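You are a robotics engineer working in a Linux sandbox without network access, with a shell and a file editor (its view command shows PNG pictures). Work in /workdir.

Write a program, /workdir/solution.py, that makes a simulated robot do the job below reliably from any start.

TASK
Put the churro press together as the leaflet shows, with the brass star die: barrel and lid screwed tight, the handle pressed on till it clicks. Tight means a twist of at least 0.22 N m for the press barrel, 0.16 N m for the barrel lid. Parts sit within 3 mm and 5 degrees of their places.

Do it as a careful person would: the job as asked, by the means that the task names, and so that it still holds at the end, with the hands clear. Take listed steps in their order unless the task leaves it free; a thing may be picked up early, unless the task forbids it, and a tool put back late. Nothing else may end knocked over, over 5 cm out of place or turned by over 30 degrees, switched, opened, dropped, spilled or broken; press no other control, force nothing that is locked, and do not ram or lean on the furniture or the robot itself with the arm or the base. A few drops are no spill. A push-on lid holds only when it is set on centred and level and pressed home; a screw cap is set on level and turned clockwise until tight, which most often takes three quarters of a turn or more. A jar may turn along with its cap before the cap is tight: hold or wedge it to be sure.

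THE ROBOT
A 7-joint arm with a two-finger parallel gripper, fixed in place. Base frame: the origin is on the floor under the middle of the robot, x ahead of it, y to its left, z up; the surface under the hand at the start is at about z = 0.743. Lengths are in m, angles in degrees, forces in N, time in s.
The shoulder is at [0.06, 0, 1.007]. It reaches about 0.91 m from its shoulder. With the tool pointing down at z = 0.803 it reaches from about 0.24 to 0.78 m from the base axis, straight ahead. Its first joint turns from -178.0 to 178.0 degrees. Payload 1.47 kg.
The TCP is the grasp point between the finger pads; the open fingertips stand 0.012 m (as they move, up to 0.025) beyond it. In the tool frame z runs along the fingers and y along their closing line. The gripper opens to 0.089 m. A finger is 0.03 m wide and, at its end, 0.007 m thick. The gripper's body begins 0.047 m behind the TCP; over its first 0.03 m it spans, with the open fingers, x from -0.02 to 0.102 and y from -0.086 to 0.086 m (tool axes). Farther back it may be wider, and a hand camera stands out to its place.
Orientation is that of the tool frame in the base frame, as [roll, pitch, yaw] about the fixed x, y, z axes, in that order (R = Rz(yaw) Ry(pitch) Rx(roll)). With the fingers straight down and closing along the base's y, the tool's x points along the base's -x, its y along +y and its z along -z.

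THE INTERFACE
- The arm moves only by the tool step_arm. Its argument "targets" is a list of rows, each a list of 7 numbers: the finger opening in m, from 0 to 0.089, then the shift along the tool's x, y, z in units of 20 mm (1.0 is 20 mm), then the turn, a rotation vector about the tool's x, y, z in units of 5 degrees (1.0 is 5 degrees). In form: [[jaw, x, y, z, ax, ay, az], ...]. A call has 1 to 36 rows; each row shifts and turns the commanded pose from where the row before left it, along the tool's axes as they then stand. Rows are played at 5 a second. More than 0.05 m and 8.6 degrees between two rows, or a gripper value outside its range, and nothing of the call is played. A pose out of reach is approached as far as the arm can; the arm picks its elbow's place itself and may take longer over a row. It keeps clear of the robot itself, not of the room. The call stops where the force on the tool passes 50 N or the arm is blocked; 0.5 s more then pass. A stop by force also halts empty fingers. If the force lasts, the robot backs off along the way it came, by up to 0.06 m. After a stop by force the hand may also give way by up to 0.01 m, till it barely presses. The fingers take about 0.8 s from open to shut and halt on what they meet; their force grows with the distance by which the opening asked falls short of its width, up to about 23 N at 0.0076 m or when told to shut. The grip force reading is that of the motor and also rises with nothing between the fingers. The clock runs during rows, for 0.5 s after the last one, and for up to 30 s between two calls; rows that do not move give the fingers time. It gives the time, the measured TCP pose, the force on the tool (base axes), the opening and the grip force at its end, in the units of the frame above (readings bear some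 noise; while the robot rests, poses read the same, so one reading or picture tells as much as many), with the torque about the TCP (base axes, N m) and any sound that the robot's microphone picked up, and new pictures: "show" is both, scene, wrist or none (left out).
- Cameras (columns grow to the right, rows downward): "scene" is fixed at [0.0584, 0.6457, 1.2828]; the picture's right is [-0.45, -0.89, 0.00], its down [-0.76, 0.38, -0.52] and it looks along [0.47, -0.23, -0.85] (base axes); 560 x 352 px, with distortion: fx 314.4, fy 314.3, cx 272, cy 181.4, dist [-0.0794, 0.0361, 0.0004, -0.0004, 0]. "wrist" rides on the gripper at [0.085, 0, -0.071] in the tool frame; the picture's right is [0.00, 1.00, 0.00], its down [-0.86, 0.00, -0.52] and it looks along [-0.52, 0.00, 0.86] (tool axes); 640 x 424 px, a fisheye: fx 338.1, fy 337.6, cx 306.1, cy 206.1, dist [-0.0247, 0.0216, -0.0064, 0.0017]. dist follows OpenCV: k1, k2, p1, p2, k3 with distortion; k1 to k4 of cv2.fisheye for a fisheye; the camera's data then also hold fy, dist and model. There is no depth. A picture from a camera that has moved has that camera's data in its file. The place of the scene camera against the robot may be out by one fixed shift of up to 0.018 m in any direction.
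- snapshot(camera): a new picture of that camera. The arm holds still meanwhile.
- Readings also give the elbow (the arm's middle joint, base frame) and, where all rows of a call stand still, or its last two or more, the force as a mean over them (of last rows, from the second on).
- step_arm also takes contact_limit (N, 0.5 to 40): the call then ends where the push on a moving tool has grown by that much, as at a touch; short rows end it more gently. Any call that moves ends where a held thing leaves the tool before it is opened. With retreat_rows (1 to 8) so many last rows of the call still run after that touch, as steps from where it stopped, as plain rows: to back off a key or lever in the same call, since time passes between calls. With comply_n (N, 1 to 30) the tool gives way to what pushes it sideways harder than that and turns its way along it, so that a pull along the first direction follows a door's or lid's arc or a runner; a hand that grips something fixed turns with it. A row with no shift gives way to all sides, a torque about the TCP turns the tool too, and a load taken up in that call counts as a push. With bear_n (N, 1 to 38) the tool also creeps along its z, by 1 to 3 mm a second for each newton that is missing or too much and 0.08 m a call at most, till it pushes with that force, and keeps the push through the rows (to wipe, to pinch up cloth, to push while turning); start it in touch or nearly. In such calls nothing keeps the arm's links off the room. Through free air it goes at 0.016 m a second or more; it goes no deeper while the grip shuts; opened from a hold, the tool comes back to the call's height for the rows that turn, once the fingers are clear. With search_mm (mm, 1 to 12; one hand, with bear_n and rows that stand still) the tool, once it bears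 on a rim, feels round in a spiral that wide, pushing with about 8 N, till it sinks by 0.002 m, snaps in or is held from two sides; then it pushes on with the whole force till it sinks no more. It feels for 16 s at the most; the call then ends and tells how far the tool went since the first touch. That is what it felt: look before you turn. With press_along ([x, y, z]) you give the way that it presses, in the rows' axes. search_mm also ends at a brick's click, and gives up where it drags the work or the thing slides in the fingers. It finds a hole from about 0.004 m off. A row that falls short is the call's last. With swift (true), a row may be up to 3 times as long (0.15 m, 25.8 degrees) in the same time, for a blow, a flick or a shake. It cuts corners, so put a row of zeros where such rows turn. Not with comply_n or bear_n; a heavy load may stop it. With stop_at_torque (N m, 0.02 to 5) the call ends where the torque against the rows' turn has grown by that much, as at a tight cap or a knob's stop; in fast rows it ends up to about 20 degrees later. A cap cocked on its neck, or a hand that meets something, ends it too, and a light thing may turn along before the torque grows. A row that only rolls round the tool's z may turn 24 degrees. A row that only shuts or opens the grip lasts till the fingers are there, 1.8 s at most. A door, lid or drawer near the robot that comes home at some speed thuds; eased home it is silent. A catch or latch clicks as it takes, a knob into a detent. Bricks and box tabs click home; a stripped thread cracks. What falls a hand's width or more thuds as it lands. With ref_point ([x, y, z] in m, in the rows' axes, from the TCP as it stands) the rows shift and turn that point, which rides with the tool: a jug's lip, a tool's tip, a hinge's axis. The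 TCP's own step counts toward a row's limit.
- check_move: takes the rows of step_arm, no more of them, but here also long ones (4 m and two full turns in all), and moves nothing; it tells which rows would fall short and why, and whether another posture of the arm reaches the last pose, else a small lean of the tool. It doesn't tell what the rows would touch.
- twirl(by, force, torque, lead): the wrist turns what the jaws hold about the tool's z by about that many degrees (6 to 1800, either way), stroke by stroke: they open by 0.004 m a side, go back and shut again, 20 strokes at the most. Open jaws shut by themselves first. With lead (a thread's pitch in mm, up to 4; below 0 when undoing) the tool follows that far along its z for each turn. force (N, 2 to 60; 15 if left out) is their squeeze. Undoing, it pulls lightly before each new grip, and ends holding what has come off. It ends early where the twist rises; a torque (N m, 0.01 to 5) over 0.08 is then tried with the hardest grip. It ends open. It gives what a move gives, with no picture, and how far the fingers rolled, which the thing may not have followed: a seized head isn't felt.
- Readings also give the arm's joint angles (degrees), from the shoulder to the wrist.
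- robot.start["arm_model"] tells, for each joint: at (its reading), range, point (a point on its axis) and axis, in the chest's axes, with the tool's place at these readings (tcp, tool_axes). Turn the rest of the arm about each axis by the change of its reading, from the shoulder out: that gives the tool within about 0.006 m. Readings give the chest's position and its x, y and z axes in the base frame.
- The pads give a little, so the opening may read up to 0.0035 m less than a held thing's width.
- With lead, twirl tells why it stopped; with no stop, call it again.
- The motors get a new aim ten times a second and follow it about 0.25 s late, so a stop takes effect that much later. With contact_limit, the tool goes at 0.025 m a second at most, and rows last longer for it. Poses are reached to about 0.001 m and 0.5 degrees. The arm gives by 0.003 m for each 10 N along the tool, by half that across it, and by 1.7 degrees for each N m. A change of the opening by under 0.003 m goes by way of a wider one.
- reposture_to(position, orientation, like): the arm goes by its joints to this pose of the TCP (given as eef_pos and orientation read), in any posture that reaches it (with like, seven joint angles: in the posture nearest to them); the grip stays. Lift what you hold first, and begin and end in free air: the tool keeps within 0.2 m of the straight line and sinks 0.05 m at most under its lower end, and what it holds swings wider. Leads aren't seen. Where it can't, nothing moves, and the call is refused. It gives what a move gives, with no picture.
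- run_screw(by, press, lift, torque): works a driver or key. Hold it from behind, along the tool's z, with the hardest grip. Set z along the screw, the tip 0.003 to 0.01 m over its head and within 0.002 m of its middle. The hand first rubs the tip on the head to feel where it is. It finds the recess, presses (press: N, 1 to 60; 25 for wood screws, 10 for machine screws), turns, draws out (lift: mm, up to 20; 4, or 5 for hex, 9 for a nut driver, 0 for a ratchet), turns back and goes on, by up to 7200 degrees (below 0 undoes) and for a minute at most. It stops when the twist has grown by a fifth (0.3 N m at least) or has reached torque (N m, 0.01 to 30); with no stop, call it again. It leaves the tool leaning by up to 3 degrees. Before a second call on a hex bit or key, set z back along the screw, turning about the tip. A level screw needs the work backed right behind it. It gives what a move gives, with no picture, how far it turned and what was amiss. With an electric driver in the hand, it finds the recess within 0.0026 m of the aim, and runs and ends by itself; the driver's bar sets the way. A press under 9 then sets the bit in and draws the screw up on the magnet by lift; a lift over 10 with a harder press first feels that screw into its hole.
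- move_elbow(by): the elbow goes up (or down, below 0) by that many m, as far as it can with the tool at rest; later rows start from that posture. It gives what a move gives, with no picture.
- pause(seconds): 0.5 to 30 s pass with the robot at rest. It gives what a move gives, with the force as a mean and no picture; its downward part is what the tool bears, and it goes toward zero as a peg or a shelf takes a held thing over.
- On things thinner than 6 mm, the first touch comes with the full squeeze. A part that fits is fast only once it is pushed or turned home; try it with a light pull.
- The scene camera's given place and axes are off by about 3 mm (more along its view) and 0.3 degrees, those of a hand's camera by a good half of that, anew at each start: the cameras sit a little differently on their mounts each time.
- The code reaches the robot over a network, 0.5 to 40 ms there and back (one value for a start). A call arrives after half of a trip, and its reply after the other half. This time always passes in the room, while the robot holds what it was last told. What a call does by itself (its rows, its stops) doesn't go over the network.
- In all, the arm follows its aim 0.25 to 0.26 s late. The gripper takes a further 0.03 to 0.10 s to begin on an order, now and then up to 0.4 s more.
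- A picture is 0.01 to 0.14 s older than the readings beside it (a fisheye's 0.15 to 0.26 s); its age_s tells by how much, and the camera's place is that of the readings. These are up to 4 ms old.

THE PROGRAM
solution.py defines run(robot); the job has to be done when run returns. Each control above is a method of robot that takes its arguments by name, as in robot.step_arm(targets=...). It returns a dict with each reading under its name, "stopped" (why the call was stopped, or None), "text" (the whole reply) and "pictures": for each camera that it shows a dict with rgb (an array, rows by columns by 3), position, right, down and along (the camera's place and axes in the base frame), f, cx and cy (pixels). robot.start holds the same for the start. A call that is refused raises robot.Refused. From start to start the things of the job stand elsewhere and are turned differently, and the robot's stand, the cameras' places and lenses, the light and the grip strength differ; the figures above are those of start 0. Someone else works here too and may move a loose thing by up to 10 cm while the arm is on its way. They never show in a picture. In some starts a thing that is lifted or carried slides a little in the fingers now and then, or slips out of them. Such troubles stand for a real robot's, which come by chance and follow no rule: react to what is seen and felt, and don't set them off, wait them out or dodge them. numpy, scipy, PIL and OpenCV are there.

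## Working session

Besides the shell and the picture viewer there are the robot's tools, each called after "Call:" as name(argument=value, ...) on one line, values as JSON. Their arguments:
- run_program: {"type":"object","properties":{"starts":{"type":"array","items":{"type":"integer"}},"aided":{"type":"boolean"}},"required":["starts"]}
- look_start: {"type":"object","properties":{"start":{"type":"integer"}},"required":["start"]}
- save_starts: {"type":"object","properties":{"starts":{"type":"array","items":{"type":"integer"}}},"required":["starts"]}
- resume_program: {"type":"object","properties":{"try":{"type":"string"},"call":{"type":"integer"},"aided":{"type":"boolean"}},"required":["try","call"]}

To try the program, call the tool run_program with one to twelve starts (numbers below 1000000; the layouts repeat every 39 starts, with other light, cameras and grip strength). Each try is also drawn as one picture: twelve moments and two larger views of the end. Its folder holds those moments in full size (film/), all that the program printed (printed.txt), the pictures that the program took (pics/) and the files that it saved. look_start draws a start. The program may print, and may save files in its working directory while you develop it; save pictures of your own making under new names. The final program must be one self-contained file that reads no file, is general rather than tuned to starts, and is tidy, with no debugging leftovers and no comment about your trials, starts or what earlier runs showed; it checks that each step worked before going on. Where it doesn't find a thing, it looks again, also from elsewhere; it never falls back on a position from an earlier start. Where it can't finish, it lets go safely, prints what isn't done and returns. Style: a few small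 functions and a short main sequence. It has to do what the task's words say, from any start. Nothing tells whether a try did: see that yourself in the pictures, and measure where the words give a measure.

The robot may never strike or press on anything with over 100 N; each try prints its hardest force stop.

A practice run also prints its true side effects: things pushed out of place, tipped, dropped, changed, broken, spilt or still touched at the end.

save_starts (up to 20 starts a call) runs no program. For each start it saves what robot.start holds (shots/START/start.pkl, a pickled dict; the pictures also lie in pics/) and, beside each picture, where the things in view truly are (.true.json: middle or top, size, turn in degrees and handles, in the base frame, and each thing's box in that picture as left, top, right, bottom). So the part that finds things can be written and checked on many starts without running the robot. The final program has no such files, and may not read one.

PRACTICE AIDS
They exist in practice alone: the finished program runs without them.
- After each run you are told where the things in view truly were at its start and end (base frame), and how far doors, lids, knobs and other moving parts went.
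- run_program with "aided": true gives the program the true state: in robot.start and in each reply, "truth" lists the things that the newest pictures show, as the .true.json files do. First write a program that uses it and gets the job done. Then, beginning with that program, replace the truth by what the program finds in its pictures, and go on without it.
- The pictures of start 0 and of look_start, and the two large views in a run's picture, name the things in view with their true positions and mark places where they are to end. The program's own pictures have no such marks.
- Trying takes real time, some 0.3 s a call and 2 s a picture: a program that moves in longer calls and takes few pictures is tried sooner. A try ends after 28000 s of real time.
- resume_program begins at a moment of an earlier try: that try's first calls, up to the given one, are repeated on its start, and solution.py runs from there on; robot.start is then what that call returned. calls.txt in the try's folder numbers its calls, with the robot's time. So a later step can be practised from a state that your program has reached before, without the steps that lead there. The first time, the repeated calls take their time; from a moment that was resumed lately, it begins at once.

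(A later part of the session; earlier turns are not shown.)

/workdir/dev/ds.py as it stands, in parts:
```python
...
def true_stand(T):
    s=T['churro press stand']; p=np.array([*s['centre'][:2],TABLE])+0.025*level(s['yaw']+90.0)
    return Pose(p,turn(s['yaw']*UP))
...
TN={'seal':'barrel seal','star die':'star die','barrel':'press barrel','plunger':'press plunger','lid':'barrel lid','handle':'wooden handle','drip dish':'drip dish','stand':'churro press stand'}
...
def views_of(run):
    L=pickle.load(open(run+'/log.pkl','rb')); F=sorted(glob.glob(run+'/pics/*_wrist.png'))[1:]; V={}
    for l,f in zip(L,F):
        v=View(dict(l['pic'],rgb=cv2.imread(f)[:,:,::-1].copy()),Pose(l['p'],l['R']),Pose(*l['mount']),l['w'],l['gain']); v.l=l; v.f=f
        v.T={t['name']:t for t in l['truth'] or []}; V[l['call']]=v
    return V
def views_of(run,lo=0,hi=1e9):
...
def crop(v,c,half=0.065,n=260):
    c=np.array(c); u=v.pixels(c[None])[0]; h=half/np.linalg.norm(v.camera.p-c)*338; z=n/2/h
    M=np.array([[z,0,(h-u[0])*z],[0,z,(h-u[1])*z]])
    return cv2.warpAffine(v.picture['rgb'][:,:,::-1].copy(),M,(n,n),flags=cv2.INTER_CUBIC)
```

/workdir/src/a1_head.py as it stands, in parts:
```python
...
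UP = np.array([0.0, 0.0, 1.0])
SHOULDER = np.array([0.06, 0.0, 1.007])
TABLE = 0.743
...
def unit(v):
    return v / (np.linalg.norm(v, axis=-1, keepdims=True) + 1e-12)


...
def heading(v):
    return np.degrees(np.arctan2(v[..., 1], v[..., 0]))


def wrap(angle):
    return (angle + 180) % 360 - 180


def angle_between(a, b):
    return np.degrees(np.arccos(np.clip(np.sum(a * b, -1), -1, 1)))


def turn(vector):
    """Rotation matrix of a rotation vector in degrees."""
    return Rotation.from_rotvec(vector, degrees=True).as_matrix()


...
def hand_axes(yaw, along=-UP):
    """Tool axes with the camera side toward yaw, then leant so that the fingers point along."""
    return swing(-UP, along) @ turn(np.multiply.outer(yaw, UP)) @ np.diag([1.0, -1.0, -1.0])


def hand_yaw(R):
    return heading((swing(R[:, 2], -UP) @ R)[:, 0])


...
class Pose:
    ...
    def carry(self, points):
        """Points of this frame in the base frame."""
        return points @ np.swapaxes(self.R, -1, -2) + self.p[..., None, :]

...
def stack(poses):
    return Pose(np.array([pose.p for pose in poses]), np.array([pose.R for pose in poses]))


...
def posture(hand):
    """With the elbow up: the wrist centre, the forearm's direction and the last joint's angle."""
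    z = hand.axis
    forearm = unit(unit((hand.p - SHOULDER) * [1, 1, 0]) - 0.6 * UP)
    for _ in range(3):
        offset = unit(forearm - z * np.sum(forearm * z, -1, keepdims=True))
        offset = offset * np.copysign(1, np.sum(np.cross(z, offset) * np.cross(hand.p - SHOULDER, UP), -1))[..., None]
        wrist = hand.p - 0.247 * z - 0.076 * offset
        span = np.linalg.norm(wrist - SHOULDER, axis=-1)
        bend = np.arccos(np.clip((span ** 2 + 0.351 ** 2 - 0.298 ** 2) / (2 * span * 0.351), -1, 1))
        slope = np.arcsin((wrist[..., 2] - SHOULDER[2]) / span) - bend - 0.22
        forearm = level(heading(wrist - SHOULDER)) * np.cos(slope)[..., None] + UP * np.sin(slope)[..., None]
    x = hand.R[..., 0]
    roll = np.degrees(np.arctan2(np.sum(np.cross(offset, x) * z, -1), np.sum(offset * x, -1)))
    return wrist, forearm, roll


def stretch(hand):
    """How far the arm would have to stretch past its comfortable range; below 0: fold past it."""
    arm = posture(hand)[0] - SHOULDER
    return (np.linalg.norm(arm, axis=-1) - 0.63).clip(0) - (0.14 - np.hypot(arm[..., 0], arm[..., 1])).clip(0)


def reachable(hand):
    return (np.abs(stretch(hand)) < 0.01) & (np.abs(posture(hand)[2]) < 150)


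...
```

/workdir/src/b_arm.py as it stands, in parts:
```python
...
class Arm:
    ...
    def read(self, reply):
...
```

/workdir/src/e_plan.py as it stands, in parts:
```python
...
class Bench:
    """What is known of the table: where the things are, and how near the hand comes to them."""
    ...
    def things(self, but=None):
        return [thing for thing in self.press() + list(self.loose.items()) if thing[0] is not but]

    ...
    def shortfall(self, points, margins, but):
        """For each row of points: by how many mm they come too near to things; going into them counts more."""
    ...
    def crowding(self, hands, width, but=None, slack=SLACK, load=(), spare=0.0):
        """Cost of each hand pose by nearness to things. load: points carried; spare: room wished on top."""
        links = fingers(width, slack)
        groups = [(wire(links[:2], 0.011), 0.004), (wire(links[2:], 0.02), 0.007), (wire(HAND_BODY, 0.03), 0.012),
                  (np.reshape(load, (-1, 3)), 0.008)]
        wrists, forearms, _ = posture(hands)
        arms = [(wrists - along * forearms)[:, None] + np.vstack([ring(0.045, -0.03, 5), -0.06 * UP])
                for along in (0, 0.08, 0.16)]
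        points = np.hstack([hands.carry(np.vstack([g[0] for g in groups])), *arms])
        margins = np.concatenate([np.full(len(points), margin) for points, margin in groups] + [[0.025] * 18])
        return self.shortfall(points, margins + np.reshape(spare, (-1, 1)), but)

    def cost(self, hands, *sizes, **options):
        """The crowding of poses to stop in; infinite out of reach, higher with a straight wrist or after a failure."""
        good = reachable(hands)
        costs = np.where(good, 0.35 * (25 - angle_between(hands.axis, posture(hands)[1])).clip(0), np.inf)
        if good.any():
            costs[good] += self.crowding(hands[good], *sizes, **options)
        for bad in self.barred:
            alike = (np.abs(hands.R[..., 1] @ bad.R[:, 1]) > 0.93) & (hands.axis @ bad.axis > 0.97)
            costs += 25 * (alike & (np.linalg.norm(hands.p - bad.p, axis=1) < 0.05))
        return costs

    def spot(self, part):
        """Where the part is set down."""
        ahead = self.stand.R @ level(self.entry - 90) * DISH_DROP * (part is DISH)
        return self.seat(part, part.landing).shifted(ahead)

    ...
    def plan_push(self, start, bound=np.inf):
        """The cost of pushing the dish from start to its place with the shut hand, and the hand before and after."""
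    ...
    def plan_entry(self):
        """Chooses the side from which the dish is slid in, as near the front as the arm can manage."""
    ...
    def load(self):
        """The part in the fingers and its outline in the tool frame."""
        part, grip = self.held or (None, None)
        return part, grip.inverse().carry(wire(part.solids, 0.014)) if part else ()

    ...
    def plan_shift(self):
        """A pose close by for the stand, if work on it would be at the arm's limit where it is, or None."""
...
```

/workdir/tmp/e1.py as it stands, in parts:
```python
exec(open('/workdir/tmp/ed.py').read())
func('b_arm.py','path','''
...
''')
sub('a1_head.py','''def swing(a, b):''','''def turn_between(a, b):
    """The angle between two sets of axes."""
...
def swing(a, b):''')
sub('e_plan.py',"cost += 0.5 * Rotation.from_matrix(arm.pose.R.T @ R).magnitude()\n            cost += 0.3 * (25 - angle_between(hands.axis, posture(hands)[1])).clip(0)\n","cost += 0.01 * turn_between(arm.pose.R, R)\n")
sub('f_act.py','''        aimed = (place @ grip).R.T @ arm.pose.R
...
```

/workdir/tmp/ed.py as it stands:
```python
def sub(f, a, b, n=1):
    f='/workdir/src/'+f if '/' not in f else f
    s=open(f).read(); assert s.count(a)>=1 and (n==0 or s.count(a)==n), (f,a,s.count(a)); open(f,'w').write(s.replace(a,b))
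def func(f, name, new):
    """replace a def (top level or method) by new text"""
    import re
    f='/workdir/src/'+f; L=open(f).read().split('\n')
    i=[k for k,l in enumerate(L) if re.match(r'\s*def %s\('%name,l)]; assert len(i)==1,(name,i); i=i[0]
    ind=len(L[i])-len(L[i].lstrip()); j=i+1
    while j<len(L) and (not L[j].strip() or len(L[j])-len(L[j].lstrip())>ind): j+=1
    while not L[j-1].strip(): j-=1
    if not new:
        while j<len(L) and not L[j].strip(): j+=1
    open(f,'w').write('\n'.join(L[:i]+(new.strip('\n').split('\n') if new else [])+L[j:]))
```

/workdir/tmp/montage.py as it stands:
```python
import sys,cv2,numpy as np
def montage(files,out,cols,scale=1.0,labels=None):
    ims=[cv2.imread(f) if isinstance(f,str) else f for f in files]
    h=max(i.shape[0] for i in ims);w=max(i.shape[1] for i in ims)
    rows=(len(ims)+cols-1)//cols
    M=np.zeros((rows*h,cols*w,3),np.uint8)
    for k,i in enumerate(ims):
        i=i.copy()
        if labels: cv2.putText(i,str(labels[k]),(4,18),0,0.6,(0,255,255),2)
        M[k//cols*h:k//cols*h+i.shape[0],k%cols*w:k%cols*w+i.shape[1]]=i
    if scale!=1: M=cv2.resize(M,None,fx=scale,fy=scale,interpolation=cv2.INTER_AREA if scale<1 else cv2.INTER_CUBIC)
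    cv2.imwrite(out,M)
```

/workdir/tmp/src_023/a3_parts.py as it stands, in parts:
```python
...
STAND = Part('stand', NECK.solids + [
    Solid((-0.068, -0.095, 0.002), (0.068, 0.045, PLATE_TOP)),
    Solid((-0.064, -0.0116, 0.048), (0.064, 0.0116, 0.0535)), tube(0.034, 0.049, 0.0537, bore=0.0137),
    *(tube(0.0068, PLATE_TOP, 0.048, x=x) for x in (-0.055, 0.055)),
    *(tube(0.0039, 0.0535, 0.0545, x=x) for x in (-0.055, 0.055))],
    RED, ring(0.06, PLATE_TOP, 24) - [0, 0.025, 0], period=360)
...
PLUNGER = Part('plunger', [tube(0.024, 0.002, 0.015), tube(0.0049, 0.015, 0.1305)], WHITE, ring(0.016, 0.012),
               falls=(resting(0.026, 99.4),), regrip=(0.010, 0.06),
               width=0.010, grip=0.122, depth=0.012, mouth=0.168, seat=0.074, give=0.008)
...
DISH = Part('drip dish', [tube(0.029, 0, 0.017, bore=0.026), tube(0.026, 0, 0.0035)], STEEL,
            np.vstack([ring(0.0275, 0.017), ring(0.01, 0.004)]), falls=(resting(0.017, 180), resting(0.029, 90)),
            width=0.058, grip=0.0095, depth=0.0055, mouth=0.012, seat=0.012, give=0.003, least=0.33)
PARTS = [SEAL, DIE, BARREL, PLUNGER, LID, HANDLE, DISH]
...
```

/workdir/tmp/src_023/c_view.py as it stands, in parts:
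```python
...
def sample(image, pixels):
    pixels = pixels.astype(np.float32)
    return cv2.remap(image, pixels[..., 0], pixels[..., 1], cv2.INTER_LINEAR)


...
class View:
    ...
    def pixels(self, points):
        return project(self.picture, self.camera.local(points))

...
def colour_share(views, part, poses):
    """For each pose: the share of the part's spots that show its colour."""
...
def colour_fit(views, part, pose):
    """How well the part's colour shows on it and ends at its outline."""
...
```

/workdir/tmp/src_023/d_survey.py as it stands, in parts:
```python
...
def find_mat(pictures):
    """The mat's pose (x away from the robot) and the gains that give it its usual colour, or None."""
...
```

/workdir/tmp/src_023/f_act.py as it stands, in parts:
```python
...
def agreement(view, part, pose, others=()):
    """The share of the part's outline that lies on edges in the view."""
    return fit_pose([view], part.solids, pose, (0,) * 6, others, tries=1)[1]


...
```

View /workdir/tmp/o.png

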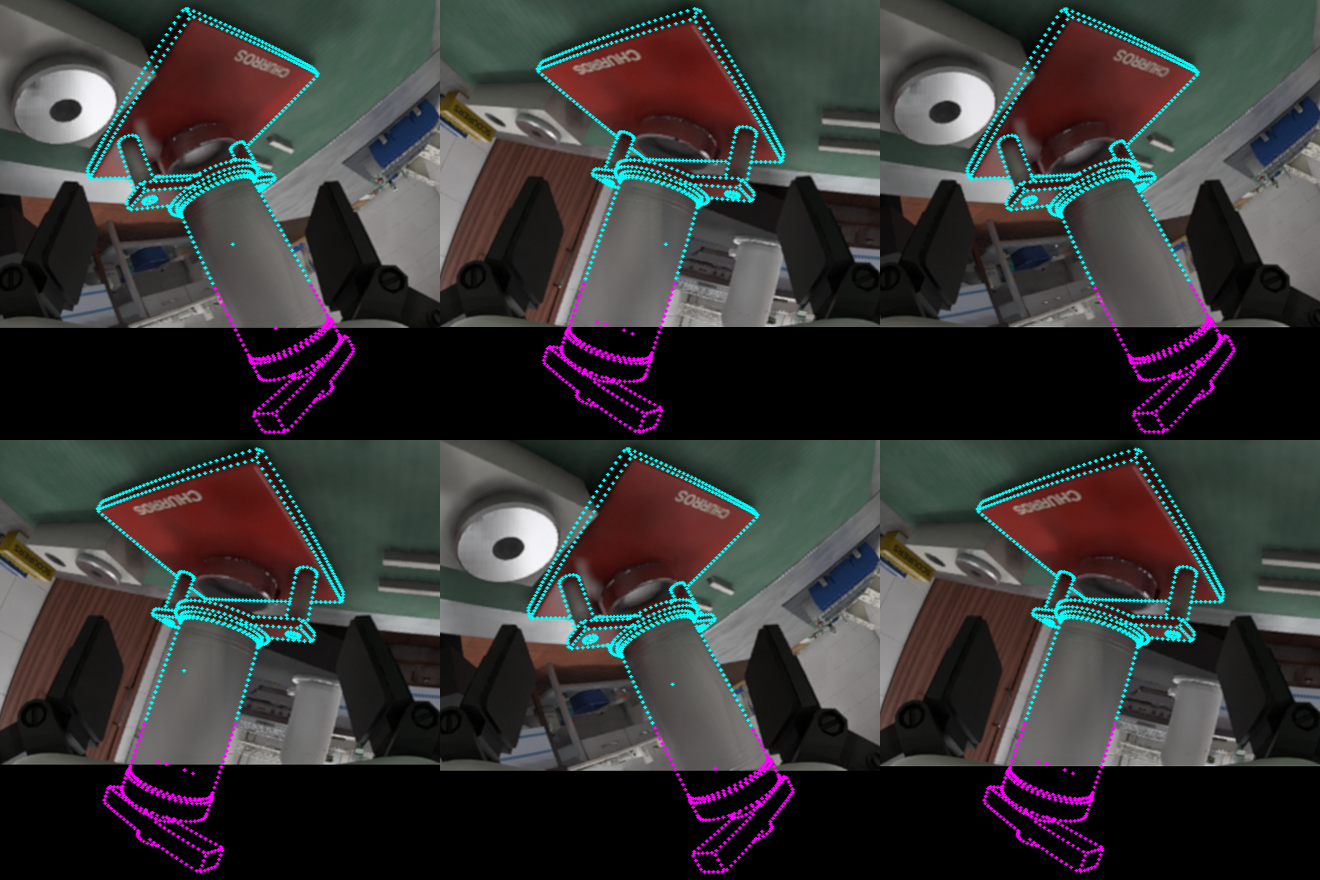

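```bash
cd /workdir && echo ---5; awk '$1>=520' runs/024_start5/notes.txt | grep -v twist | cut -c1-170 | head -16; sed -n '555,571p' runs/024_start5/calls.txt | cut -c1-150; echo ---2; awk '$1>=40 && $1<=220' runs/024_start2/notes.txt | cut -c1-170 | head -50
```

```text
---5
520 727s reached (-0.0 -0.2 0.2)
521 728s gripped 0.058 0.0567 [43.0, 49.0, -17.0, 78.0, 20.0, 69.0, 15.0]
527 740s held drip dish 0.519 [0.3214 0.4643 0.7851 t0.2 y-156.4] err(-0.7 0.3 0.6) T t0 y108.0 (0.4 0.2 -0.5)
527 740s press 0.4023 [0.3876 0.5087 0.7430 t0.0 y-56.8] err(0.6 1.1) y-57.0
530 750s lowered drip dish 0.0004647 (-0.2 -0.5 -0.3) row 3: contact
537 759s truth drip dish [0.322, 0.464, 0.793] -> [0.322, 0.466, 0.763] tilt 0
542 766s press 0.448 [0.3867 0.5079 0.7430 t0.0 y-56.8] err(-0.3 0.3) y-57.0
542 766s inspect drip dish 0.5412 [0.3227 0.4663 0.7547 t0.0 y-156.8] err(0.7 0.3 0.2) T t0 y107.0
542 766s push 6.6 44 (-0.0 -0.1 -0.0)
563 809s pushed -0.01654 (0.7 0.0 -0.1) None [129.5, 55.0, -55.2, 120.7, 125.4, 3.7, -149.2]
567 816s SHORT 0.09351 37.7 [110.1, 12.9, -24.4, 121.2, 125.7, -34.9, -175.9] model roll -64.91 stretch 0
567 816s TROUBLE a move fell short: None
569 821s ELBOW [7.0, 8.1, 90.5, 121.9, 121.3, -54.8, -175.3]
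571 828s reposture [8.6, 32.5, 105.9, 112.9, 107.1, -83.3, -175.4] [66.2, -22.5, 1.8, 108.9, 0.8, 93.5, -0.8]
574 830s truth drip dish [0.322, 0.466, 0.763] -> [0.372, 0.499, 0.763] tilt 0
586 841s stand 0.452 [0.3864 0.5077 0.7430 t0.0 y-56.8] err(-0.6 0.0) y-57.0
555 798.9 s step_arm
556 799.6 s step_arm
557 800.3 s step_arm
558 801.0 s step_arm
559 801.8 s step_arm
560 802.5 s step_arm
561 803.2 s step_arm
562 803.9 s step_arm
563 809.0 s step_arm
564 812.1 s step_arm
565 813.3 s move_elbow
566 813.4 s check_move
567 815.9 s step_arm
568 819.9 s step_arm
569 821.2 s step_arm
570 822.7 s step_arm
571 827.9 s reposture_to
---2
48 72s located seal 0.6357 [0.3757 -0.0837 0.7507 t15.1 y1.1] err(0.3 -0.3 -0.4) T t15 y-94.0
48 72s plan seal 4.1 15
53 79s located seal 0.6486 [0.3757 -0.0838 0.7508 t15.0 y1.1] err(0.3 -0.4 -0.3) T t15 y-94.0
70 94s reached (-0.4 -0.6 0.0)
71 96s gripped 0.059 0.0588 [25.0, -1.0, -38.0, 156.0, -14.0, 27.0, 20.0]
77 102s held seal 0.5798 [0.5602 0.0482 0.8421 t4.1 y3.9] err(0.1 -0.7 0.1) T t4 y-91.0 (-0.4 1.1 -2.0)
77 102s press 0.4476 [0.5600 0.0495 0.7430 t0.0 y-86.8] err(-1.0 0.1) y-87.0
82 108s held seal 0.5694 [0.5600 0.0493 0.8386 t0.2 y-16.9] err(0.1 -0.7 0.6) T t0 y-112.0 (0.1 -0.0 -0.0)
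82 108s press 0.4584 [0.5603 0.0490 0.7430 t0.0 y-86.9] err(-0.7 -0.3) y-87.0
89 117s lowered seal 0.009937 (0.4 0.0 0.9) row 5: contact
90 134s searched seal 0.008767 (0.8 5.6 4.2) None
91 135s lowered seal 0.008658 (0.0 0.6 0.3) row 2: contact
96 138s held seal 0.5762 [0.5600 0.0494 0.8390 t0.6 y-16.9] err(0.0 -0.5 -0.0) T t1 y-112.0 (-0.0 -0.0 -0.0)
96 138s press 0.4645 [0.5603 0.0489 0.7430 t0.0 y-86.8] err(-0.7 -0.4) y-87.0
103 147s lowered seal 0.009777 (-0.2 -0.6 1.0) row 5: contact
104 164s searched seal 0.008589 (6.7 10.2 2.7) None
105 165s lowered seal 0.008689 (0.8 0.2 0.8) row 2: contact
110 168s held seal 0.607 [0.5610 0.0483 0.8395 t2.8 y-16.7] err(-0.1 -0.6 0.5) T t3 y-112.0 (0.2 0.0 -0.1)
110 168s press 0.4565 [0.5601 0.0490 0.7430 t0.0 y-86.9] err(-0.9 -0.3) y-87.0
119 179s lowered seal 0.01054 (0.6 0.4 0.8) row 5: contact
120 196s searched seal 0.01034 (1.7 0.5 2.9) None
121 197s lowered seal 0.01046 (-0.8 0.1 1.2) row 2: contact
126 200s held seal 0.6313 [0.5601 0.0486 0.8398 t6.5 y-27.5] err(-0.1 -0.2 -0.2) T t6 y-124.0 (0.3 -0.0 -0.9)
126 200s press 0.4392 [0.5605 0.0494 0.7430 t0.0 y-86.7] err(-0.5 0.1) y-87.0
135 210s lowered seal 0.01272 (0.5 -0.9 0.9) row 4: contact
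136 219s searched seal 0.01301 (0.4 1.3 5.7) None
137 220s lowered seal 0.01312 (-0.6 -0.4 2.3) row 2: contact
137 220s TROUBLE the seal would not go in
137 220s rest seal 9.791 [0.4728 0.2346 0.7498 t15.0 y-30.4] err(-87.5 186.0 -90.3) T t6 y-124.0
149 244s truth barrel seal [0.56, 0.049, 0.842] -> [0.473, 0.236, 0.745] tilt 0
161 254s stand 0.5095 [0.5609 0.0495 0.7430 t0.0 y-86.8] err(-0.0 0.2) y-87.0
161 254s found seal 0.8517 [0.4731 0.2358 0.7443 t0.5 y-0.0] err(0.1 -0.2 1.3) T t0 y-129.0
161 254s found star die 0.5744 [0.5999 0.2765 0.7437 t7.0 y-0.0] err(-0.3 0.3 0.6) T t0 y150.0
161 254s found barrel 0.6053 [0.5995 -0.1041 0.7429 t0.3 y-0.0] err(0.3 0.7 -0.1) T t0 y7.0
161 254s found plunger 0.6928 [0.5479 0.1960 0.7432 t0.2 y0.0] err(-0.4 -0.0 0.2) T t0 y-12.0
161 254s found lid 0.6824 [0.3386 0.0019 0.7425 t3.3 y0.0] err(0.9 -0.0 0.0) T t0 y96.0
161 254s found handle 0.6464 [0.4986 -0.1486 0.7422 t0.1 y66.9] err(-0.3 0.4 -0.3) T t0 y-113.0
161 254s found drip dish 0.5163 [0.3415 -0.1956 0.7420 t2.9 y-0.0] err(0.5 1.0 -0.5) T t0 y-112.0
161 254s shift None
177 287s located seal 0.6333 [0.4733 0.2357 0.7433 t0.0 y0.0] err(0.3 -0.3 0.3) T t0 y-129.0
177 287s plan seal 1.1 0
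183 293s located seal 0.6066 [0.4732 0.2357 0.7432 t0.0 y0.0] err(0.2 -0.3 0.2) T t0 y-129.0
200 308s reached (-0.1 0.6 -0.4)
201 309s gripped 0.059 0.0585 [-7.0, 26.0, 36.0, 126.0, -27.0, 35.0, -101.0]
207 319s held seal 0.5903 [0.5599 0.0505 0.8383 t0.4 y3.5] err(-0.1 0.5 0.3) T t0 y-125.0 (-0.4 -0.1 0.3)
207 319s press 0.4664 [0.5609 0.0492 0.7430 t0.0 y-86.8] err(-0.1 -0.1) y-87.0
211 326s lowered seal 0.0001075 (1.4 -0.8 -0.5) row 7: contact
218 331s truth barrel seal [0.56, 0.05, 0.84] -> [0.56, 0.05, 0.799] tilt 0
```

```bash
cd /workdir && echo ---11; awk '$1>=505 && $1<=730' runs/024_start11/notes.txt | grep -v -E "twist|found (lid|handle|drip)|stand 0" | cut -c1-170 | head -40;  echo ---12; awk '$1>=440 && $1<=780' runs/024_start12/notes.txt | grep -v -E "twist|found (handle|drip)|stand 0|press 0|reached" | cut -c1-170 | head -60
```

```text
---11
521 688s press 0.5531 [0.5442 -0.0241 0.7430 t0.0 y-169.3] err(-0.6 -0.5) y-169.0
521 688s inspect barrel 0.6398 [0.5441 -0.0240 0.8003 t0.0 y-169.2] err(0.1 0.0 -0.7) T t0 y-175.0
532 708s TROUBLE the plunger is not where it was
550 731s found plunger 0.1408 [0.3145 0.2404 0.7431 t0.1 y0.0] err(0.4 0.4 0.1) T t0 y50.0
550 731s TROUBLE the plunger is not in sight
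566 758s found plunger 0.1601 [0.3147 0.2404 0.7426 t0.5 y0.0] err(0.3 0.8 -0.4) T t0 y50.0
566 758s TROUBLE the plunger is not in sight
582 785s found plunger 0.156 [0.3146 0.2404 0.7428 t0.0 y-0.0] err(0.6 0.4 -0.2) T t0 y50.0
582 785s TROUBLE the plunger is not in sight
598 811s found plunger 0.1891 [0.3143 0.2406 0.7427 t0.2 y-0.0] err(0.4 0.5 -0.3) T t0 y50.0
598 811s TROUBLE the plunger is not in sight
614 838s found plunger 0.1123 [0.3144 0.2406 0.7424 t0.4 y0.0] err(0.1 0.9 -0.6) T t0 y50.0
614 838s TROUBLE the plunger is not in sight
630 863s found plunger 0.1852 [0.3142 0.2405 0.7429 t0.1 y0.0] err(0.3 0.5 -0.1) T t0 y50.0
630 863s TROUBLE the plunger is not in sight
646 888s found plunger 0.1017 [0.3148 0.2403 0.7427 t0.3 y0.0] err(0.5 0.4 -0.3) T t0 y50.0
646 888s TROUBLE the plunger is not in sight
662 912s found plunger 0.1962 [0.3146 0.2406 0.7425 t0.1 y-0.0] err(0.5 0.7 -0.5) T t0 y50.0
662 912s TROUBLE the plunger is not in sight
678 938s found plunger 0.2072 [0.3146 0.2404 0.7429 t0.1 y-0.0] err(0.5 0.3 -0.1) T t0 y50.0
693 967s located plunger 0.1847 [0.3141 0.2402 0.7428 t0.0 y-0.0] err(0.1 0.2 -0.2) T t0 y50.0
693 967s plan plunger 0 0
698 972s located plunger 0.2006 [0.3141 0.2401 0.7428 t0.0 y-0.0] err(0.1 0.1 -0.2) T t0 y50.0
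703 978s reached (-0.1 0.2 0.3)
704 979s gripped 0.01 0.01 [49.0, -16.0, -5.0, 149.0, -2.0, 47.0, -105.0]
710 988s held plunger 0.726 [0.5429 -0.0239 0.9411 t0.4 y-9.4] err(0.2 -0.2 0.1) T t0 y41.0 (0.3 -0.3 -0.7)
710 988s press 0.4376 [0.5436 -0.0240 0.7430 t0.0 y-169.2] err(-1.2 -0.5) y-169.0
719 1004s lowered plunger 0.0003975 (0.0 0.6 0.5) row 34: contact
726 1010s truth press plunger [0.543, -0.024, 1.007] -> [0.544, -0.025, 0.883] tilt 0
---12
444 552s gripped 0.01 0.01 [35.0, 5.0, 28.0, 127.0, -13.0, 50.0, 106.0]
447 559s heard thud
447 559s STOP row 21: the held thing left the tool [0.415, 0.538, 1.083]
447 559s TROUBLE a move fell short: row 21: the held thing left the tool
451 563s truth press plunger [0.293, 0.39, 0.809] -> [0.316, 0.442, 0.763] tilt 104
463 573s found lid 0.6518 [0.4849 0.3947 0.7430 t1.8 y45.0] err(-0.8 0.7 0.5) T t0 y-156.0
473 593s inspect plunger 0.1679 [0.4486 0.5755 0.8145 t3.0 y-24.6] err(136.1 133.4 117.4) T t104 y94.0
473 593s TROUBLE the plunger is not where it was let go
489 610s found plunger 0.4134 [0.3642 0.4851 0.7814 t103.1 y44.3] err(-0.5 1.2 3.5) T t104 y94.0
489 610s found lid 0.6023 [0.4850 0.3947 0.7430 t2.1 y45.0] err(-0.6 0.5 0.4) T t0 y-156.0
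504 642s located plunger 0.2235 [0.3629 0.4842 0.7810 t104.6 y44.0] err(-0.9 -0.2 1.3) T t104 y94.0
504 642s plan plunger 39.8 60
504 642s rescue plunger 11 52
509 659s located plunger 0.4104 [0.3645 0.4848 0.7794 t103.5 y44.2] err(0.2 0.5 1.0) T t104 y94.0
527 676s gripped 0.01 0.0101 [8.0, 29.0, 49.0, 140.0, -155.0, 36.0, 157.0]
528 678s TROUBLE the plunger has to be stood up first
528 678s rest plunger 2.502 [0.2914 0.3722 0.7410 t0.0 y180.0] err(-24.6 -69.8 44.0) T t104 y94.0
541 701s truth press plunger [0.316, 0.442, 0.763] -> [0.292, 0.372, 0.809] tilt 0
553 712s found plunger 0.6246 [0.2917 0.3722 0.7438 t0.2 y45.0] err(-0.0 0.3 0.8) T t0 y-166.0
553 712s found lid 0.673 [0.4854 0.3952 0.7431 t1.5 y45.0] err(-0.5 0.9 0.6) T t0 y-156.0
568 741s located plunger 0.573 [0.2916 0.3723 0.7425 t0.0 y45.0] err(-0.4 0.3 -0.5) T t0 y-166.0
568 741s plan plunger 1.2 8
573 746s located plunger 0.6237 [0.2917 0.3723 0.7427 t0.0 y45.0] err(-0.3 0.3 -0.3) T t0 y-166.0
591 762s gripped 0.01 0.01 [40.0, 4.0, 16.0, 127.0, 6.0, 54.0, -133.0]
597 773s held plunger 0.7329 [0.4302 0.5586 0.9196 t0.2 y-35.3] err(0.1 -0.6 0.6) T t0 y114.0 (0.3 -0.5 -0.4)
606 789s lowered plunger 0.0002585 (1.2 -0.1 -0.3) None
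613 795s truth press plunger [0.43, 0.559, 0.985] -> [0.43, 0.558, 0.883] tilt 0
618 800s inspect plunger 0.3906 [0.4300 0.5584 0.8170 t0.0 y-35.1] err(0.0 0.4 -0.0) T t0 y114.0
628 817s located lid 0.5253 [0.4857 0.3943 0.7428 t0.0 y45.0] err(-0.3 0.3 0.3) T t0 y-156.0
628 817s plan lid 0 0
633 822s located lid 0.4909 [0.4856 0.3942 0.7427 t0.0 y45.0] err(-0.4 0.2 0.2) T t0 y-156.0
651 840s gripped 0.058 0.058 [30.0, 36.0, 14.0, 101.0, -12.0, 44.0, -104.0]
654 845s heard thud
654 845s STOP row 14: the held thing left the tool [0.486, 0.394, 0.979]
654 845s TROUBLE a move fell short: row 14: the held thing left the tool
672 866s found lid 0.5702 [0.4839 0.3932 0.7432 t1.7 y45.0] err(-0.7 0.2 0.6) T t0 y-136.0
682 895s located lid 0.5452 [0.4848 0.3925 0.7428 t0.0 y45.0] err(-0.2 -0.5 0.3) T t0 y-136.0
682 895s plan lid 0 0
687 900s located lid 0.5454 [0.4848 0.3925 0.7428 t0.0 y45.0] err(-0.2 -0.5 0.3) T t0 y-136.0
698 912s gripped 0.058 0.0578 [50.0, 35.0, -9.0, 102.0, 7.0, 43.0, 103.0]
699 914s STOP row 4: the held thing left the tool [0.485, 0.392, 0.805]
699 914s TROUBLE the lid did not come up with the hand
717 937s found lid 0.6224 [0.4822 0.3917 0.7432 t1.3 y45.0] err(-0.5 0.6 0.7) T t0 y-137.0
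727 968s located lid 0.5759 [0.4828 0.3914 0.7429 t0.0 y45.0] err(-0.2 0.4 0.4) T t0 y-137.0
727 968s plan lid 0 0
732 972s located lid 0.5067 [0.4828 0.3913 0.7428 t0.0 y45.0] err(-0.2 0.3 0.3) T t0 y-137.0
750 990s gripped 0.058 0.0579 [33.0, 35.0, 11.0, 102.0, -10.0, 43.0, -126.0]
756 1000s held lid 0.5668 [0.4293 0.5594 0.9581 t0.6 y44.5] err(-0.6 0.4 0.6) T t0 y-137.0 (0.3 0.0 -0.5)
765 1012s lowered lid -1.848e-05 (-1.1 1.2 -0.3) row 16: contact
772 1018s truth barrel lid [0.43, 0.559, 0.969] -> [0.431, 0.559, 0.921] tilt 0
777 1024s inspect lid 0.5545 [0.4308 0.5588 0.9087 t0.0 y44.9] err(-0.2 -0.2 -0.8) T t0 y-137.0
```

```bash
cd /workdir && grep -h -E " (push|pushed|entry) " runs/024_start*/notes.txt | cut -c1-140 | awk '{$2=""; print}' | head -70; python - <<'EOF'
import pickle
s=pickle.load(open('/workdir/shots/0/start.pkl','rb'))
m=s['arm_model']
for k,v in m.items(): print(k,v)
EOF
```

```text
468  entry 0 11
518  push 11 32 (-0.0 -0.1 0.0)
532  pushed -0.01558 (0.2 -0.1 -0.3) None [78.4, 41.8, -22.4, 93.8, -13.5, 64.5, 9.3]
543  push 8.645 38 (-0.2 -15.5 -0.5)
543  push 8.645 38 (-0.2 -15.5 -0.5)
543  push 9.929 44 (-0.2 -15.5 -0.5)
565  pushed -0.000338 (0.5 1.3 -0.2) row 7: contact [71.3, 61.3, -23.7, 61.7, -2.7, 97.3, 70.9]
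821  push 7.559 44 (-2.9 -2.3 -0.6)
843  pushed 0.0009441 (0.9 1.2 0.0) row 7: contact [19.4, 50.8, 19.1, 80.2, 14.6, 83.8, -66.1]
882  entry 0 11
528  entry 0 6.6
586  push 6.6 44 (-0.0 -0.1 -0.0)
607  pushed -0.01615 (0.4 -0.9 -0.4) None [59.1, 36.6, 23.0, 130.4, 50.1, -40.7, -119.9]
651  push 6.6 44 (0.2 -17.3 -0.3)
674  pushed 0.002317 (-0.2 -0.3 0.0) None [80.4, 30.0, -16.7, 114.9, -144.9, 7.7, 71.7]
902  entry 0 6.6
958  push 6.6 44 (-0.0 -0.1 -0.0)
973  pushed -0.01504 (0.2 0.0 0.4) None [25.7, 27.8, -4.5, 119.3, -51.0, 57.2, 49.6]
984  push 6.6 44 (1.0 -17.6 -0.4)
1001  pushed 0.001677 (-0.9 2.0 0.1) None [20.4, 25.4, -1.2, 123.1, -57.4, 54.6, 50.2]
988  entry 0 6.6
1042  push 6.6 44 (-0.0 -0.1 -0.0)
1057  pushed -0.01692 (-0.7 -0.4 -0.1) None [13.3, 42.7, 37.7, 109.0, -145.1, 6.9, 23.2]
1099  push 6.6 44 (-1.3 -19.0 -0.8)
1122  pushed 0.002664 (-0.1 0.1 -0.1) row 7: contact [40.5, 38.4, 16.8, 124.9, 5.8, -26.1, -107.6]
561  entry 0 6.921
615  push 6.6 44 (-0.0 -0.1 -0.0)
637  pushed -0.01674 (0.4 -0.4 -0.3) None [124.1, 18.8, -52.1, 142.7, -117.1, 16.4, 68.5]
648  push 6.6 44 (-0.2 -18.2 -1.0)
667  pushed 0.002676 (-2.5 -1.3 0.1) None [113.7, 19.0, -43.8, 139.8, -118.5, 16.8, 67.1]
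466  entry 0 8.645
519  push 8.645 38 (-0.0 -0.1 -0.0)
529  pushed -0.01665 (0.3 0.1 1.2) None [170.1, -36.7, -116.2, 154.5, 36.3, -40.7, -128.1]
542  push 6.6 44 (6.9 -19.5 -0.4)
566  pushed 0.001643 (0.2 -1.6 0.5) row 7: contact [160.8, -38.5, -128.2, 152.3, -11.2, -27.5, -133.1]
620  entry 20 10.6
674  push 6.6 44 (0.0 -0.1 -0.0)
690  pushed -0.01518 (0.2 -0.1 0.6) None [30.0, 38.2, 43.8, 144.7, 36.7, -50.1, -124.9]
704  push 6.921 44 (3.7 -16.3 -0.9)
722  pushed 0.002539 (-0.9 -1.0 -0.4) None [-47.5, -46.5, 116.6, 132.8, 138.9, 28.5, 2.2]
753  entry 0 6.6
809  push 6.6 44 (0.0 -0.1 -0.0)
822  pushed -0.01712 (-0.5 -0.3 0.8) None [108.1, -29.2, -111.5, 148.2, -151.4, 27.2, 38.3]
835  push 6.6 44 (0.8 -18.0 -0.2)
851  pushed 0.001803 (-0.9 -0.3 -0.4) row 7: contact [35.2, 28.8, -32.5, 158.0, -13.8, -48.4, -69.5]
490  entry 0 6.6
542  push 6.6 44 (-0.0 -0.1 -0.0)
563  pushed -0.01654 (0.7 0.0 -0.1) None [129.5, 55.0, -55.2, 120.7, 125.4, 3.7, -149.2]
597  push 6.6 44 (-0.1 -17.3 -0.3)
620  pushed 0.002042 (-0.8 -1.2 0.2) None [49.3, 26.0, 12.6, 123.7, -114.4, 25.6, 43.9]
469  entry 0 6.921
531  push 6.921 44 (0.0 -0.1 0.0)
553  pushed -0.01483 (0.1 -0.3 0.8) None [12.8, 52.2, -30.5, 84.1, -12.6, 74.2, 53.7]
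565  push 6.6 44 (-1.9 -16.9 -0.2)
587  pushed 0.00151 (1.3 -0.3 0.0) row 7: contact [-2.1, 56.6, -18.1, 69.2, -11.6, 90.7, 53.3]
526  entry 0 6.6
583  push 6.6 44 (0.0 -0.1 0.0)
597  pushed -0.01639 (0.5 -0.2 -0.3) None [37.3, 27.8, 14.3, 118.4, -161.5, 10.0, 65.6]
610  push 6.6 44 (1.0 -18.3 -0.5)
619  pushed 0.002774 (0.3 -0.5 0.3) None [58.5, 33.5, -8.4, 134.1, -11.0, -31.6, -80.0]
512  entry 0 6.6
567  push 6.6 44 (0.0 -0.1 -0.0)
583  pushed -0.01527 (-1.1 0.7 -0.5) None [89.4, 35.0, -24.0, 112.1, -98.8, 11.0, 41.8]
595  push 6.6 44 (-0.4 -16.9 -0.6)
613  pushed 0.001815 (-2.2 0.0 -0.3) None [100.2, 41.4, -38.6, 109.6, -86.1, 3.0, 36.6]
at [62.56, -10.45, 0.86, 122.3, 0.17, 68.15, -116.64]
range [[-175.0, 175.0], [-116.0, 118.0], [-175.0, 175.0], [-3.0, 181.0], [-175.0, 175.0], [-95.0, 178.0], [-175.0, 175.0]]
point [[0.06, 0.0, 0.0], [0.06, 0.0, 0.0], [0.0355, -0.0472, 0.2881], [0.0586, -0.001, 0.2977], [0.2139, 0.309, 0.2421], [0.2139, 0.309, 0.2421], [0.248, 0.3769, 0.1451]]
axis [[0.0, 0.0, 1.0], [-0.8875, 0.4608, 0.0], [-0.0836, -0.161, 0.9834], [-0.8942, 0.4476, -0.0027], [0.4163, 0.8296, -0.3722], [-0.8938, 0.4486, 0.0], [0.0, 0.0, -1.0]]
slides [False, False, False, False, False, False, False]
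tcp [0.248, 0.3769, -0.0047]
tool_axes [[-1.0, 0.0001, 0.0], [0.0001, 1.0, 0.0], [0.0, 0.0, -1.0]]
```

```bash
cd /workdir && cat > tmp/e2.py <<'EOF'
exec(open('/workdir/tmp/ed.py').read())
sub('a1_head.py','''        offset = offset * np.copysign(1, np.sum(np.cross(z, offset) * np.cross(hand.p - SHOULDER, UP), -1))[..., None]
''','')
sub('a1_head.py','''def stretch(hand):''','''def cramp(hand):
    """By how many degrees the wrist comes too near to being straight, or is bent backward."""
    forearm, side = posture(hand)[1], unit(np.cross(UP, hand.p - SHOULDER))
    inward, aside = (90 - angle_between(hand.axis, way) for way in (np.cross(side, forearm), side))
    return (24 - np.hypot(inward.clip(0), aside)).clip(0) + (-inward).clip(0)


def stretch(hand):''')
sub('e_plan.py',"0.35 * (25 - angle_between(hands.axis, posture(hands)[1])).clip(0)","0.4 * cramp(hands)")
EOF
python tmp/e2.py; cat > tmp/v5.py <<'EOF'
exec(open('dev/ds.py').read())
import json,time
print(cramp(stack([Pose(np.array([r,0,.78]),hand_axes(0.0,unit(np.array([s,0,-1.])))) for r in (.3,.45,.6,.7) for s in (-.3,0,.3,.6,1)])).reshape(4,5).round())
for n in range(39):
    T={t['name']:t for f in glob.glob('shots/%d/pics/*.true.json'%n) for t in (lambda j:j if isinstance(j,list) else j['things'])(json.load(open(f)))}
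    s=pickle.load(open('shots/%d/start.pkl'%n,'rb')); mat=find_mat(s['pictures'].values())[0]
    b=Bench(mat); b.stand=true_stand(T); b.clutter=np.full((10,281,401),.1).transpose(0,2,1); b.fitted=PARTS[:6]
    g=b.plan_shift(); b.stand=g or b.stand
    t=time.time(); b.plan_entry(); c,st,en=b.plan_push(b.spot(DISH).p); neck=b.stand.p-SHOULDER
    way=unit(en.p-st.p)
    print(n,'r %.2f'%np.hypot(*neck[:2]),'aside %4.0f'%wrap(heading(-b.stand.R[:,1])-heading(neck)),'entry',b.entry,'cost %.1f'%c,'lean %.0f side %.0f yaw %.0f'%(angle_between(en.axis,-UP),wrap(heading(en.axis)-heading(way)),wrap(hand_yaw(en.R)-heading(way))),'cramp %.0f %.0f'%(cramp(st),cramp(en)),'bend %.0f roll %.0f'%(angle_between(en.axis,posture(en)[1]),posture(en)[2]),'%.1fs'%(time.time()-t))
EOF
python tmp/v5.py
```

```text
[[ 0.  0. 21. 28. 45.]
 [ 0.  0. 23. 25. 47.]
 [ 0.  0. 12. 37. 36.]
 [ 0.  0.  1. 26. 25.]]
0 r 0.56 aside  169 entry 0.0 cost 11.0 lean 32 side -60 yaw -180 cramp 0 0 bend 43 roll -118 5.3s
1 r 0.48 aside   10 entry 0.0 cost 11.0 lean 32 side 60 yaw -180 cramp 0 0 bend 67 roll 19 4.6s
2 r 0.50 aside  177 entry 0.0 cost 11.0 lean 32 side -60 yaw 180 cramp 0 0 bend 35 roll -118 5.0s
3 r 0.64 aside   60 entry 0.0 cost 11.0 lean 32 side 60 yaw -180 cramp 0 0 bend 45 roll -18 2.4s
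4 r 0.51 aside   -4 entry 0.0 cost 13.1 lean 62 side 90 yaw 165 cramp 0 0 bend 87 roll 65 4.9s
5 r 0.60 aside  157 entry 0.0 cost 9.9 lean 44 side -30 yaw 75 cramp 0 0 bend 40 roll 22 3.3s
6 r 0.66 aside -169 entry 20.0 cost 6.9 lean 44 side 15 yaw -90 cramp 0 0 bend 36 roll -13 4.3s
7 r 0.50 aside   59 entry 0.0 cost 6.9 lean 44 side 15 yaw -90 cramp 0 0 bend 79 roll -114 2.7s
8 r 0.63 aside  178 entry 0.0 cost 11.0 lean 32 side -60 yaw -180 cramp 0 0 bend 39 roll -130 4.3s
9 r 0.66 aside  156 entry 0.0 cost 9.5 lean 44 side -15 yaw 90 cramp 5 2 bend 30 roll 11 3.1s
10 r 0.62 aside  167 entry -20.0 cost 7.0 lean 44 side -15 yaw 90 cramp 0 0 bend 37 roll 19 4.5s
11 r 0.49 aside  104 entry 0.0 cost 6.6 lean 44 side -0 yaw 90 cramp 0 0 bend 57 roll 49 2.6s
12 r 0.62 aside -179 entry 0.0 cost 11.0 lean 32 side 60 yaw -180 cramp 0 0 bend 38 roll 130 4.3s
13 r 0.67 aside  146 entry 0.0 cost 6.9 lean 44 side -15 yaw 90 cramp 0 0 bend 38 roll 13 2.3s
14 r 0.57 aside  151 entry 0.0 cost 9.9 lean 44 side -30 yaw 75 cramp 0 0 bend 45 roll 26 3.0s
15 r 0.52 aside -175 entry 0.0 cost 11.0 lean 32 side 60 yaw -180 cramp 0 0 bend 38 roll 118 4.5s
16 r 0.57 aside  155 entry 0.0 cost 9.9 lean 44 side -30 yaw 75 cramp 0 0 bend 42 roll 26 3.2s
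17 r 0.66 aside  178 entry 0.0 cost 11.0 lean 32 side 60 yaw 180 cramp 0 0 bend 38 roll 136 4.3s
18 r 0.59 aside  144 entry 0.0 cost 6.9 lean 44 side -15 yaw 90 cramp 0 0 bend 39 roll 23 2.7s
19 r 0.51 aside  144 entry 0.0 cost 8.8 lean 44 side -15 yaw 90 cramp 1 3 bend 40 roll 31 3.0s
20 r 0.56 aside  -95 entry 0.0 cost 6.6 lean 44 side 0 yaw 90 cramp 0 0 bend 66 roll 137 2.6s
21 r 0.64 aside  -99 entry 0.0 cost 6.6 lean 44 side 0 yaw 90 cramp 0 0 bend 68 roll 146 1.8s
22 r 0.57 aside  167 entry 0.0 cost 11.0 lean 32 side -60 yaw 180 cramp 0 0 bend 45 roll -119 4.2s
23 r 0.63 aside -117 entry 0.0 cost 6.6 lean 44 side 0 yaw 90 cramp 0 0 bend 50 roll 147 2.1s
24 r 0.58 aside  155 entry 0.0 cost 9.9 lean 44 side -30 yaw 75 cramp 0 0 bend 42 roll 25 2.9s
25 r 0.51 aside -160 entry 0.0 cost 10.6 lean 50 side 45 yaw -75 cramp 0 0 bend 53 roll -23 4.1s
26 r 0.62 aside  -81 entry 0.0 cost 6.9 lean 44 side -15 yaw -90 cramp 0 0 bend 71 roll -50 1.8s
27 r 0.59 aside  163 entry 0.0 cost 10.6 lean 50 side -45 yaw 75 cramp 0 0 bend 51 roll 16 4.2s
28 r 0.51 aside  161 entry 0.0 cost 11.0 lean 50 side -45 yaw 75 cramp 1 0 bend 52 roll 23 4.0s
29 r 0.66 aside  165 entry 0.0 cost 10.6 lean 50 side -45 yaw 75 cramp 0 0 bend 50 roll 8 4.0s
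30 r 0.59 aside  162 entry 0.0 cost 10.6 lean 50 side -45 yaw 75 cramp 0 0 bend 52 roll 15 4.4s
31 r 0.59 aside  135 entry 0.0 cost 6.9 lean 44 side -15 yaw 90 cramp 0 0 bend 46 roll 24 2.4s
32 r 0.65 aside  161 entry 0.0 cost 10.1 lean 44 side -30 yaw 75 cramp 0 0 bend 37 roll 15 3.8s
33 r 0.66 aside  162 entry 0.0 cost 10.3 lean 44 side -30 yaw 75 cramp 1 0 bend 36 roll 14 3.6s
34 r 0.61 aside   23 entry 0.0 cost 13.1 lean 62 side 90 yaw -15 cramp 0 0 bend 68 roll -122 2.5s
35 r 0.66 aside  170 entry 0.0 cost 11.0 lean 32 side 60 yaw 180 cramp 0 0 bend 31 roll 141 4.2s
36 r 0.54 aside   24 entry 0.0 cost 12.3 lean 62 side 75 yaw 120 cramp 0 0 bend 78 roll 93 4.0s
37 r 0.60 aside  173 entry 0.0 cost 11.0 lean 32 side 60 yaw -180 cramp 0 0 bend 31 roll 133 4.4s
38 r 0.66 aside  158 entry 0.0 cost 9.9 lean 44 side -30 yaw 75 cramp 0 0 bend 40 roll 16 2.9s
```

```bash
cd /workdir && cat > tmp/e3.py <<'EOF'
exec(open('/workdir/tmp/ed.py').read())
func('e_plan.py','cost','''
    def cost(self, hands, *sizes, **options):
        """The crowding of poses to stop in; infinite out of reach, and higher where a try has failed."""
        costs, good = np.full(len(hands.p), np.inf), reachable(hands)
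        if good.any():
            costs[good] = self.crowding(hands[good], *sizes, **options)
        for bad in self.barred:
            alike = (np.abs(hands.R[..., 1] @ bad.R[:, 1]) > 0.93) & (hands.axis @ bad.axis > 0.97)
            costs += 25 * (alike & (np.linalg.norm(hands.p - bad.p, axis=1) < 0.05))
        return costs
''')
sub('e_plan.py',"return self.shortfall(points, margins + np.reshape(spare, (-1, 1)), but)","return self.shortfall(points, margins + np.reshape(spare, (-1, 1)), but) + 0.4 * cramp(hands)")
sub('e_plan.py','"""Cost of each hand pose by nearness to things. load: points carried; spare: room wished on top."""','"""Cost of each hand pose by nearness to things and a cramped wrist. load: points carried; spare: more room."""')
EOF
python tmp/e3.py; cat > tmp/w2.py <<'EOF'
exec(open('dev/ds.py').read())
V=views_of('024_start11',0,20); V.update(views_of('024_start11',525,552)); V.update(views_of('024_start11',688,699)); print(list(V))
ims=[]
for c,v in V.items():
    t=v.T['press plunger']; P=Pose(np.array([*t['centre'][:2],TABLE]),np.eye(3))
    px=v.pixels(P.carry(PLUNGER.spots)); rgb=sample(v.rgb,px[None])[0]; r,g,b=(rgb+6).T
    print(c,'share %.2f fit %.2f agree %.2f'%(colour_share([v],PLUNGER,P)[0],colour_fit([v],PLUNGER,P),agreement(v,PLUNGER,P)),np.median(np.log(r/g)).round(3),np.median(np.log(g/b)).round(3),np.median(rgb.mean(1)).round(), v.l['gain'])
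    ims.append(crop(v,P.p+0.03*UP,0.08,220))
cv2.imwrite('tmp/o.png',np.vstack([np.hstack(ims[:6]),np.hstack(ims[-6:])]))
EOF
python tmp/w2.py
```

```text
[4, 7, 10, 13, 16, 527, 532, 538, 541, 544, 547, 550, 688, 693, 698]
4 share 0.00 fit 0.00 agree 0.34 0.002 0.016 213.0 [1.3393 1.3803 1.4397]
7 share 0.00 fit 0.00 agree 0.00 0.001 -0.006 25.0 [1.3393 1.3803 1.4397]
10 share 0.50 fit 0.50 agree 0.21 0.002 0.02 186.0 [1.3393 1.3803 1.4397]
13 share 0.25 fit 0.25 agree 0.21 0.004 0.017 210.0 [1.3393 1.3803 1.4397]
16 share 0.33 fit 0.33 agree 0.13 0.002 0.019 189.0 [1.3393 1.3803 1.4397]
527 share 0.08 fit 0.07 agree 0.70 0.002 0.012 219.0 [1.3393 1.3803 1.4397]
532 share 0.00 fit 0.00 agree 0.74 0.002 0.013 227.0 [1.3393 1.3803 1.4397]
538 share 0.17 fit 0.17 agree 0.69 0.002 0.016 213.0 [1.3393 1.3803 1.4397]
541 share 0.00 fit 0.00 agree 0.00 -0.003 -0.008 23.0 [1.3393 1.3803 1.4397]
544 share 0.25 fit 0.25 agree 0.56 0.001 0.015 229.0 [1.3393 1.3803 1.4397]
547 share 0.17 fit 0.17 agree 0.67 0.001 0.018 228.0 [1.3393 1.3803 1.4397]
550 share 0.17 fit 0.17 agree 0.57 0.002 0.016 218.0 [1.3393 1.3803 1.4397]
688 share 0.25 fit 0.25 agree 0.69 0.002 0.011 228.0 [1.3393 1.3803 1.4397]
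693 share 0.08 fit 0.08 agree 0.67 0.001 0.013 219.0 [1.3393 1.3803 1.4397]
698 share 0.08 fit 0.08 agree 0.70 0.002 0.014 218.0 [1.3393 1.3803 1.4397]
```

View /workdir/tmp/o.png

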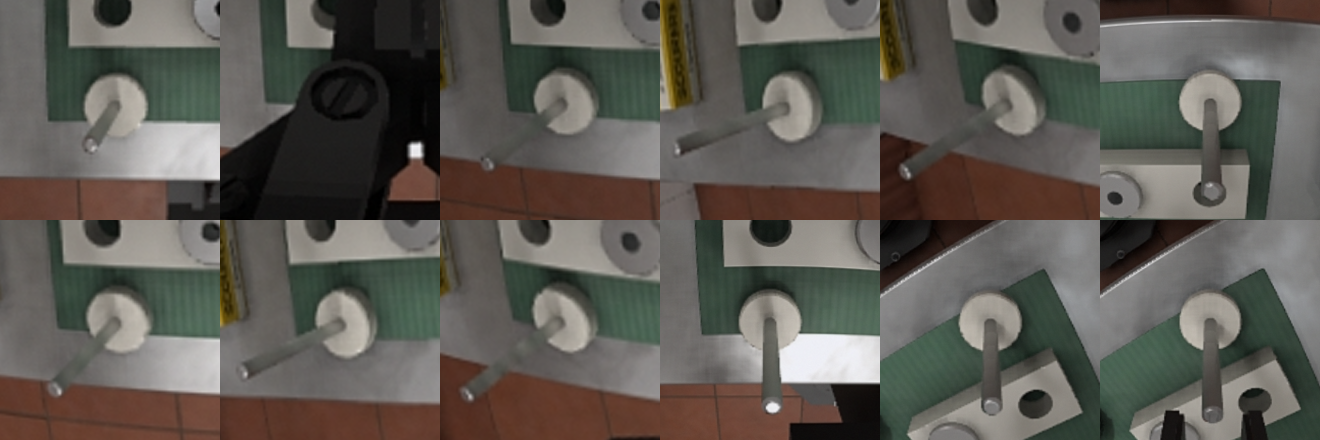

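```bash
cd /workdir && cat > tmp/w3.py <<'EOF'
exec(open('dev/ds.py').read())
R={}
for run in sorted(glob.glob('runs/02[0-4]_*')):
    try: V=views_of(run,0,19)
    except Exception as e: continue
    sv=list(V.values())[:5]
    if len(sv)<5: continue
    T=sv[-1].T
    for p in PARTS+[STAND]:
        t=T.get(TN[p.name])
        if not t or t['tilt']>20: continue
        P=true_stand(T) if p is STAND else Pose(np.array(t['centre'])-UP*t['size'][2]/2,turn(t['yaw']*UP))
        vals=[]
        for v in sv:
            px=v.pixels(P.carry(p.spots)); ok=sample(v.free,px[None])[0]>.9; vals.append(sample(v.rgb,px[None])[0][ok])
        rgb=np.vstack(vals); r,g,b=(rgb+6).T
        R.setdefault(p.name,[]).append([np.median(np.log(r/g)),np.median(np.log(g/b)),np.median(rgb.mean(1)),colour_share(sv,p,P)[0]])
for p in PARTS+[STAND]:
    a=np.array(R[p.name]); print(p.name,len(a),'min',a.min(0).round(3),'max',a.max(0).round(3),p.colour)
EOF
python tmp/w3.py
```

```text
seal 24 min [ 0.181  0.24  81.288  0.283] max [  0.575   0.487 119.394   1.   ] ((0.36, 1.1), (0.26, 1.1), (40, 220))
star die 21 min [ 0.204  0.855 75.302  0.833] max [  0.294   1.015 136.467   1.   ] ((0.0, 0.8), (0.5, 2.0), (25, 300))
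barrel 24 min [-0.049 -0.009 68.935  0.229] max [  0.059   0.07  133.294   1.   ] ((-0.09, 0.08), (-0.07, 0.07), (78, 400))
plunger 24 min [ -0.011   0.018 139.346   0.25 ] max [  0.054   0.087 220.781   1.   ] ((-0.04, 0.07), (0.02, 0.11), (85, 400))
lid 24 min [-0.038 -0.04  43.069  1.   ] max [ 0.043  0.031 63.937  1.   ] ((-0.07, 0.08), (-0.07, 0.07), (15, 100))
handle 24 min [  0.222   0.35  103.005   0.947] max [  0.289   0.441 134.713   1.   ] ((0.14, 0.38), (0.22, 0.52), (45, 220))
drip dish 24 min [ -0.03   -0.041 117.399   0.792] max [  0.03    0.042 283.616   1.   ] ((-0.09, 0.08), (-0.07, 0.07), (78, 400))
stand 24 min [ 0.649  0.035 68.464  0.899] max [  0.868   0.107 107.595   0.97 ] ((0.15, 1.4), (-0.1, 0.2), (25, 220))
```

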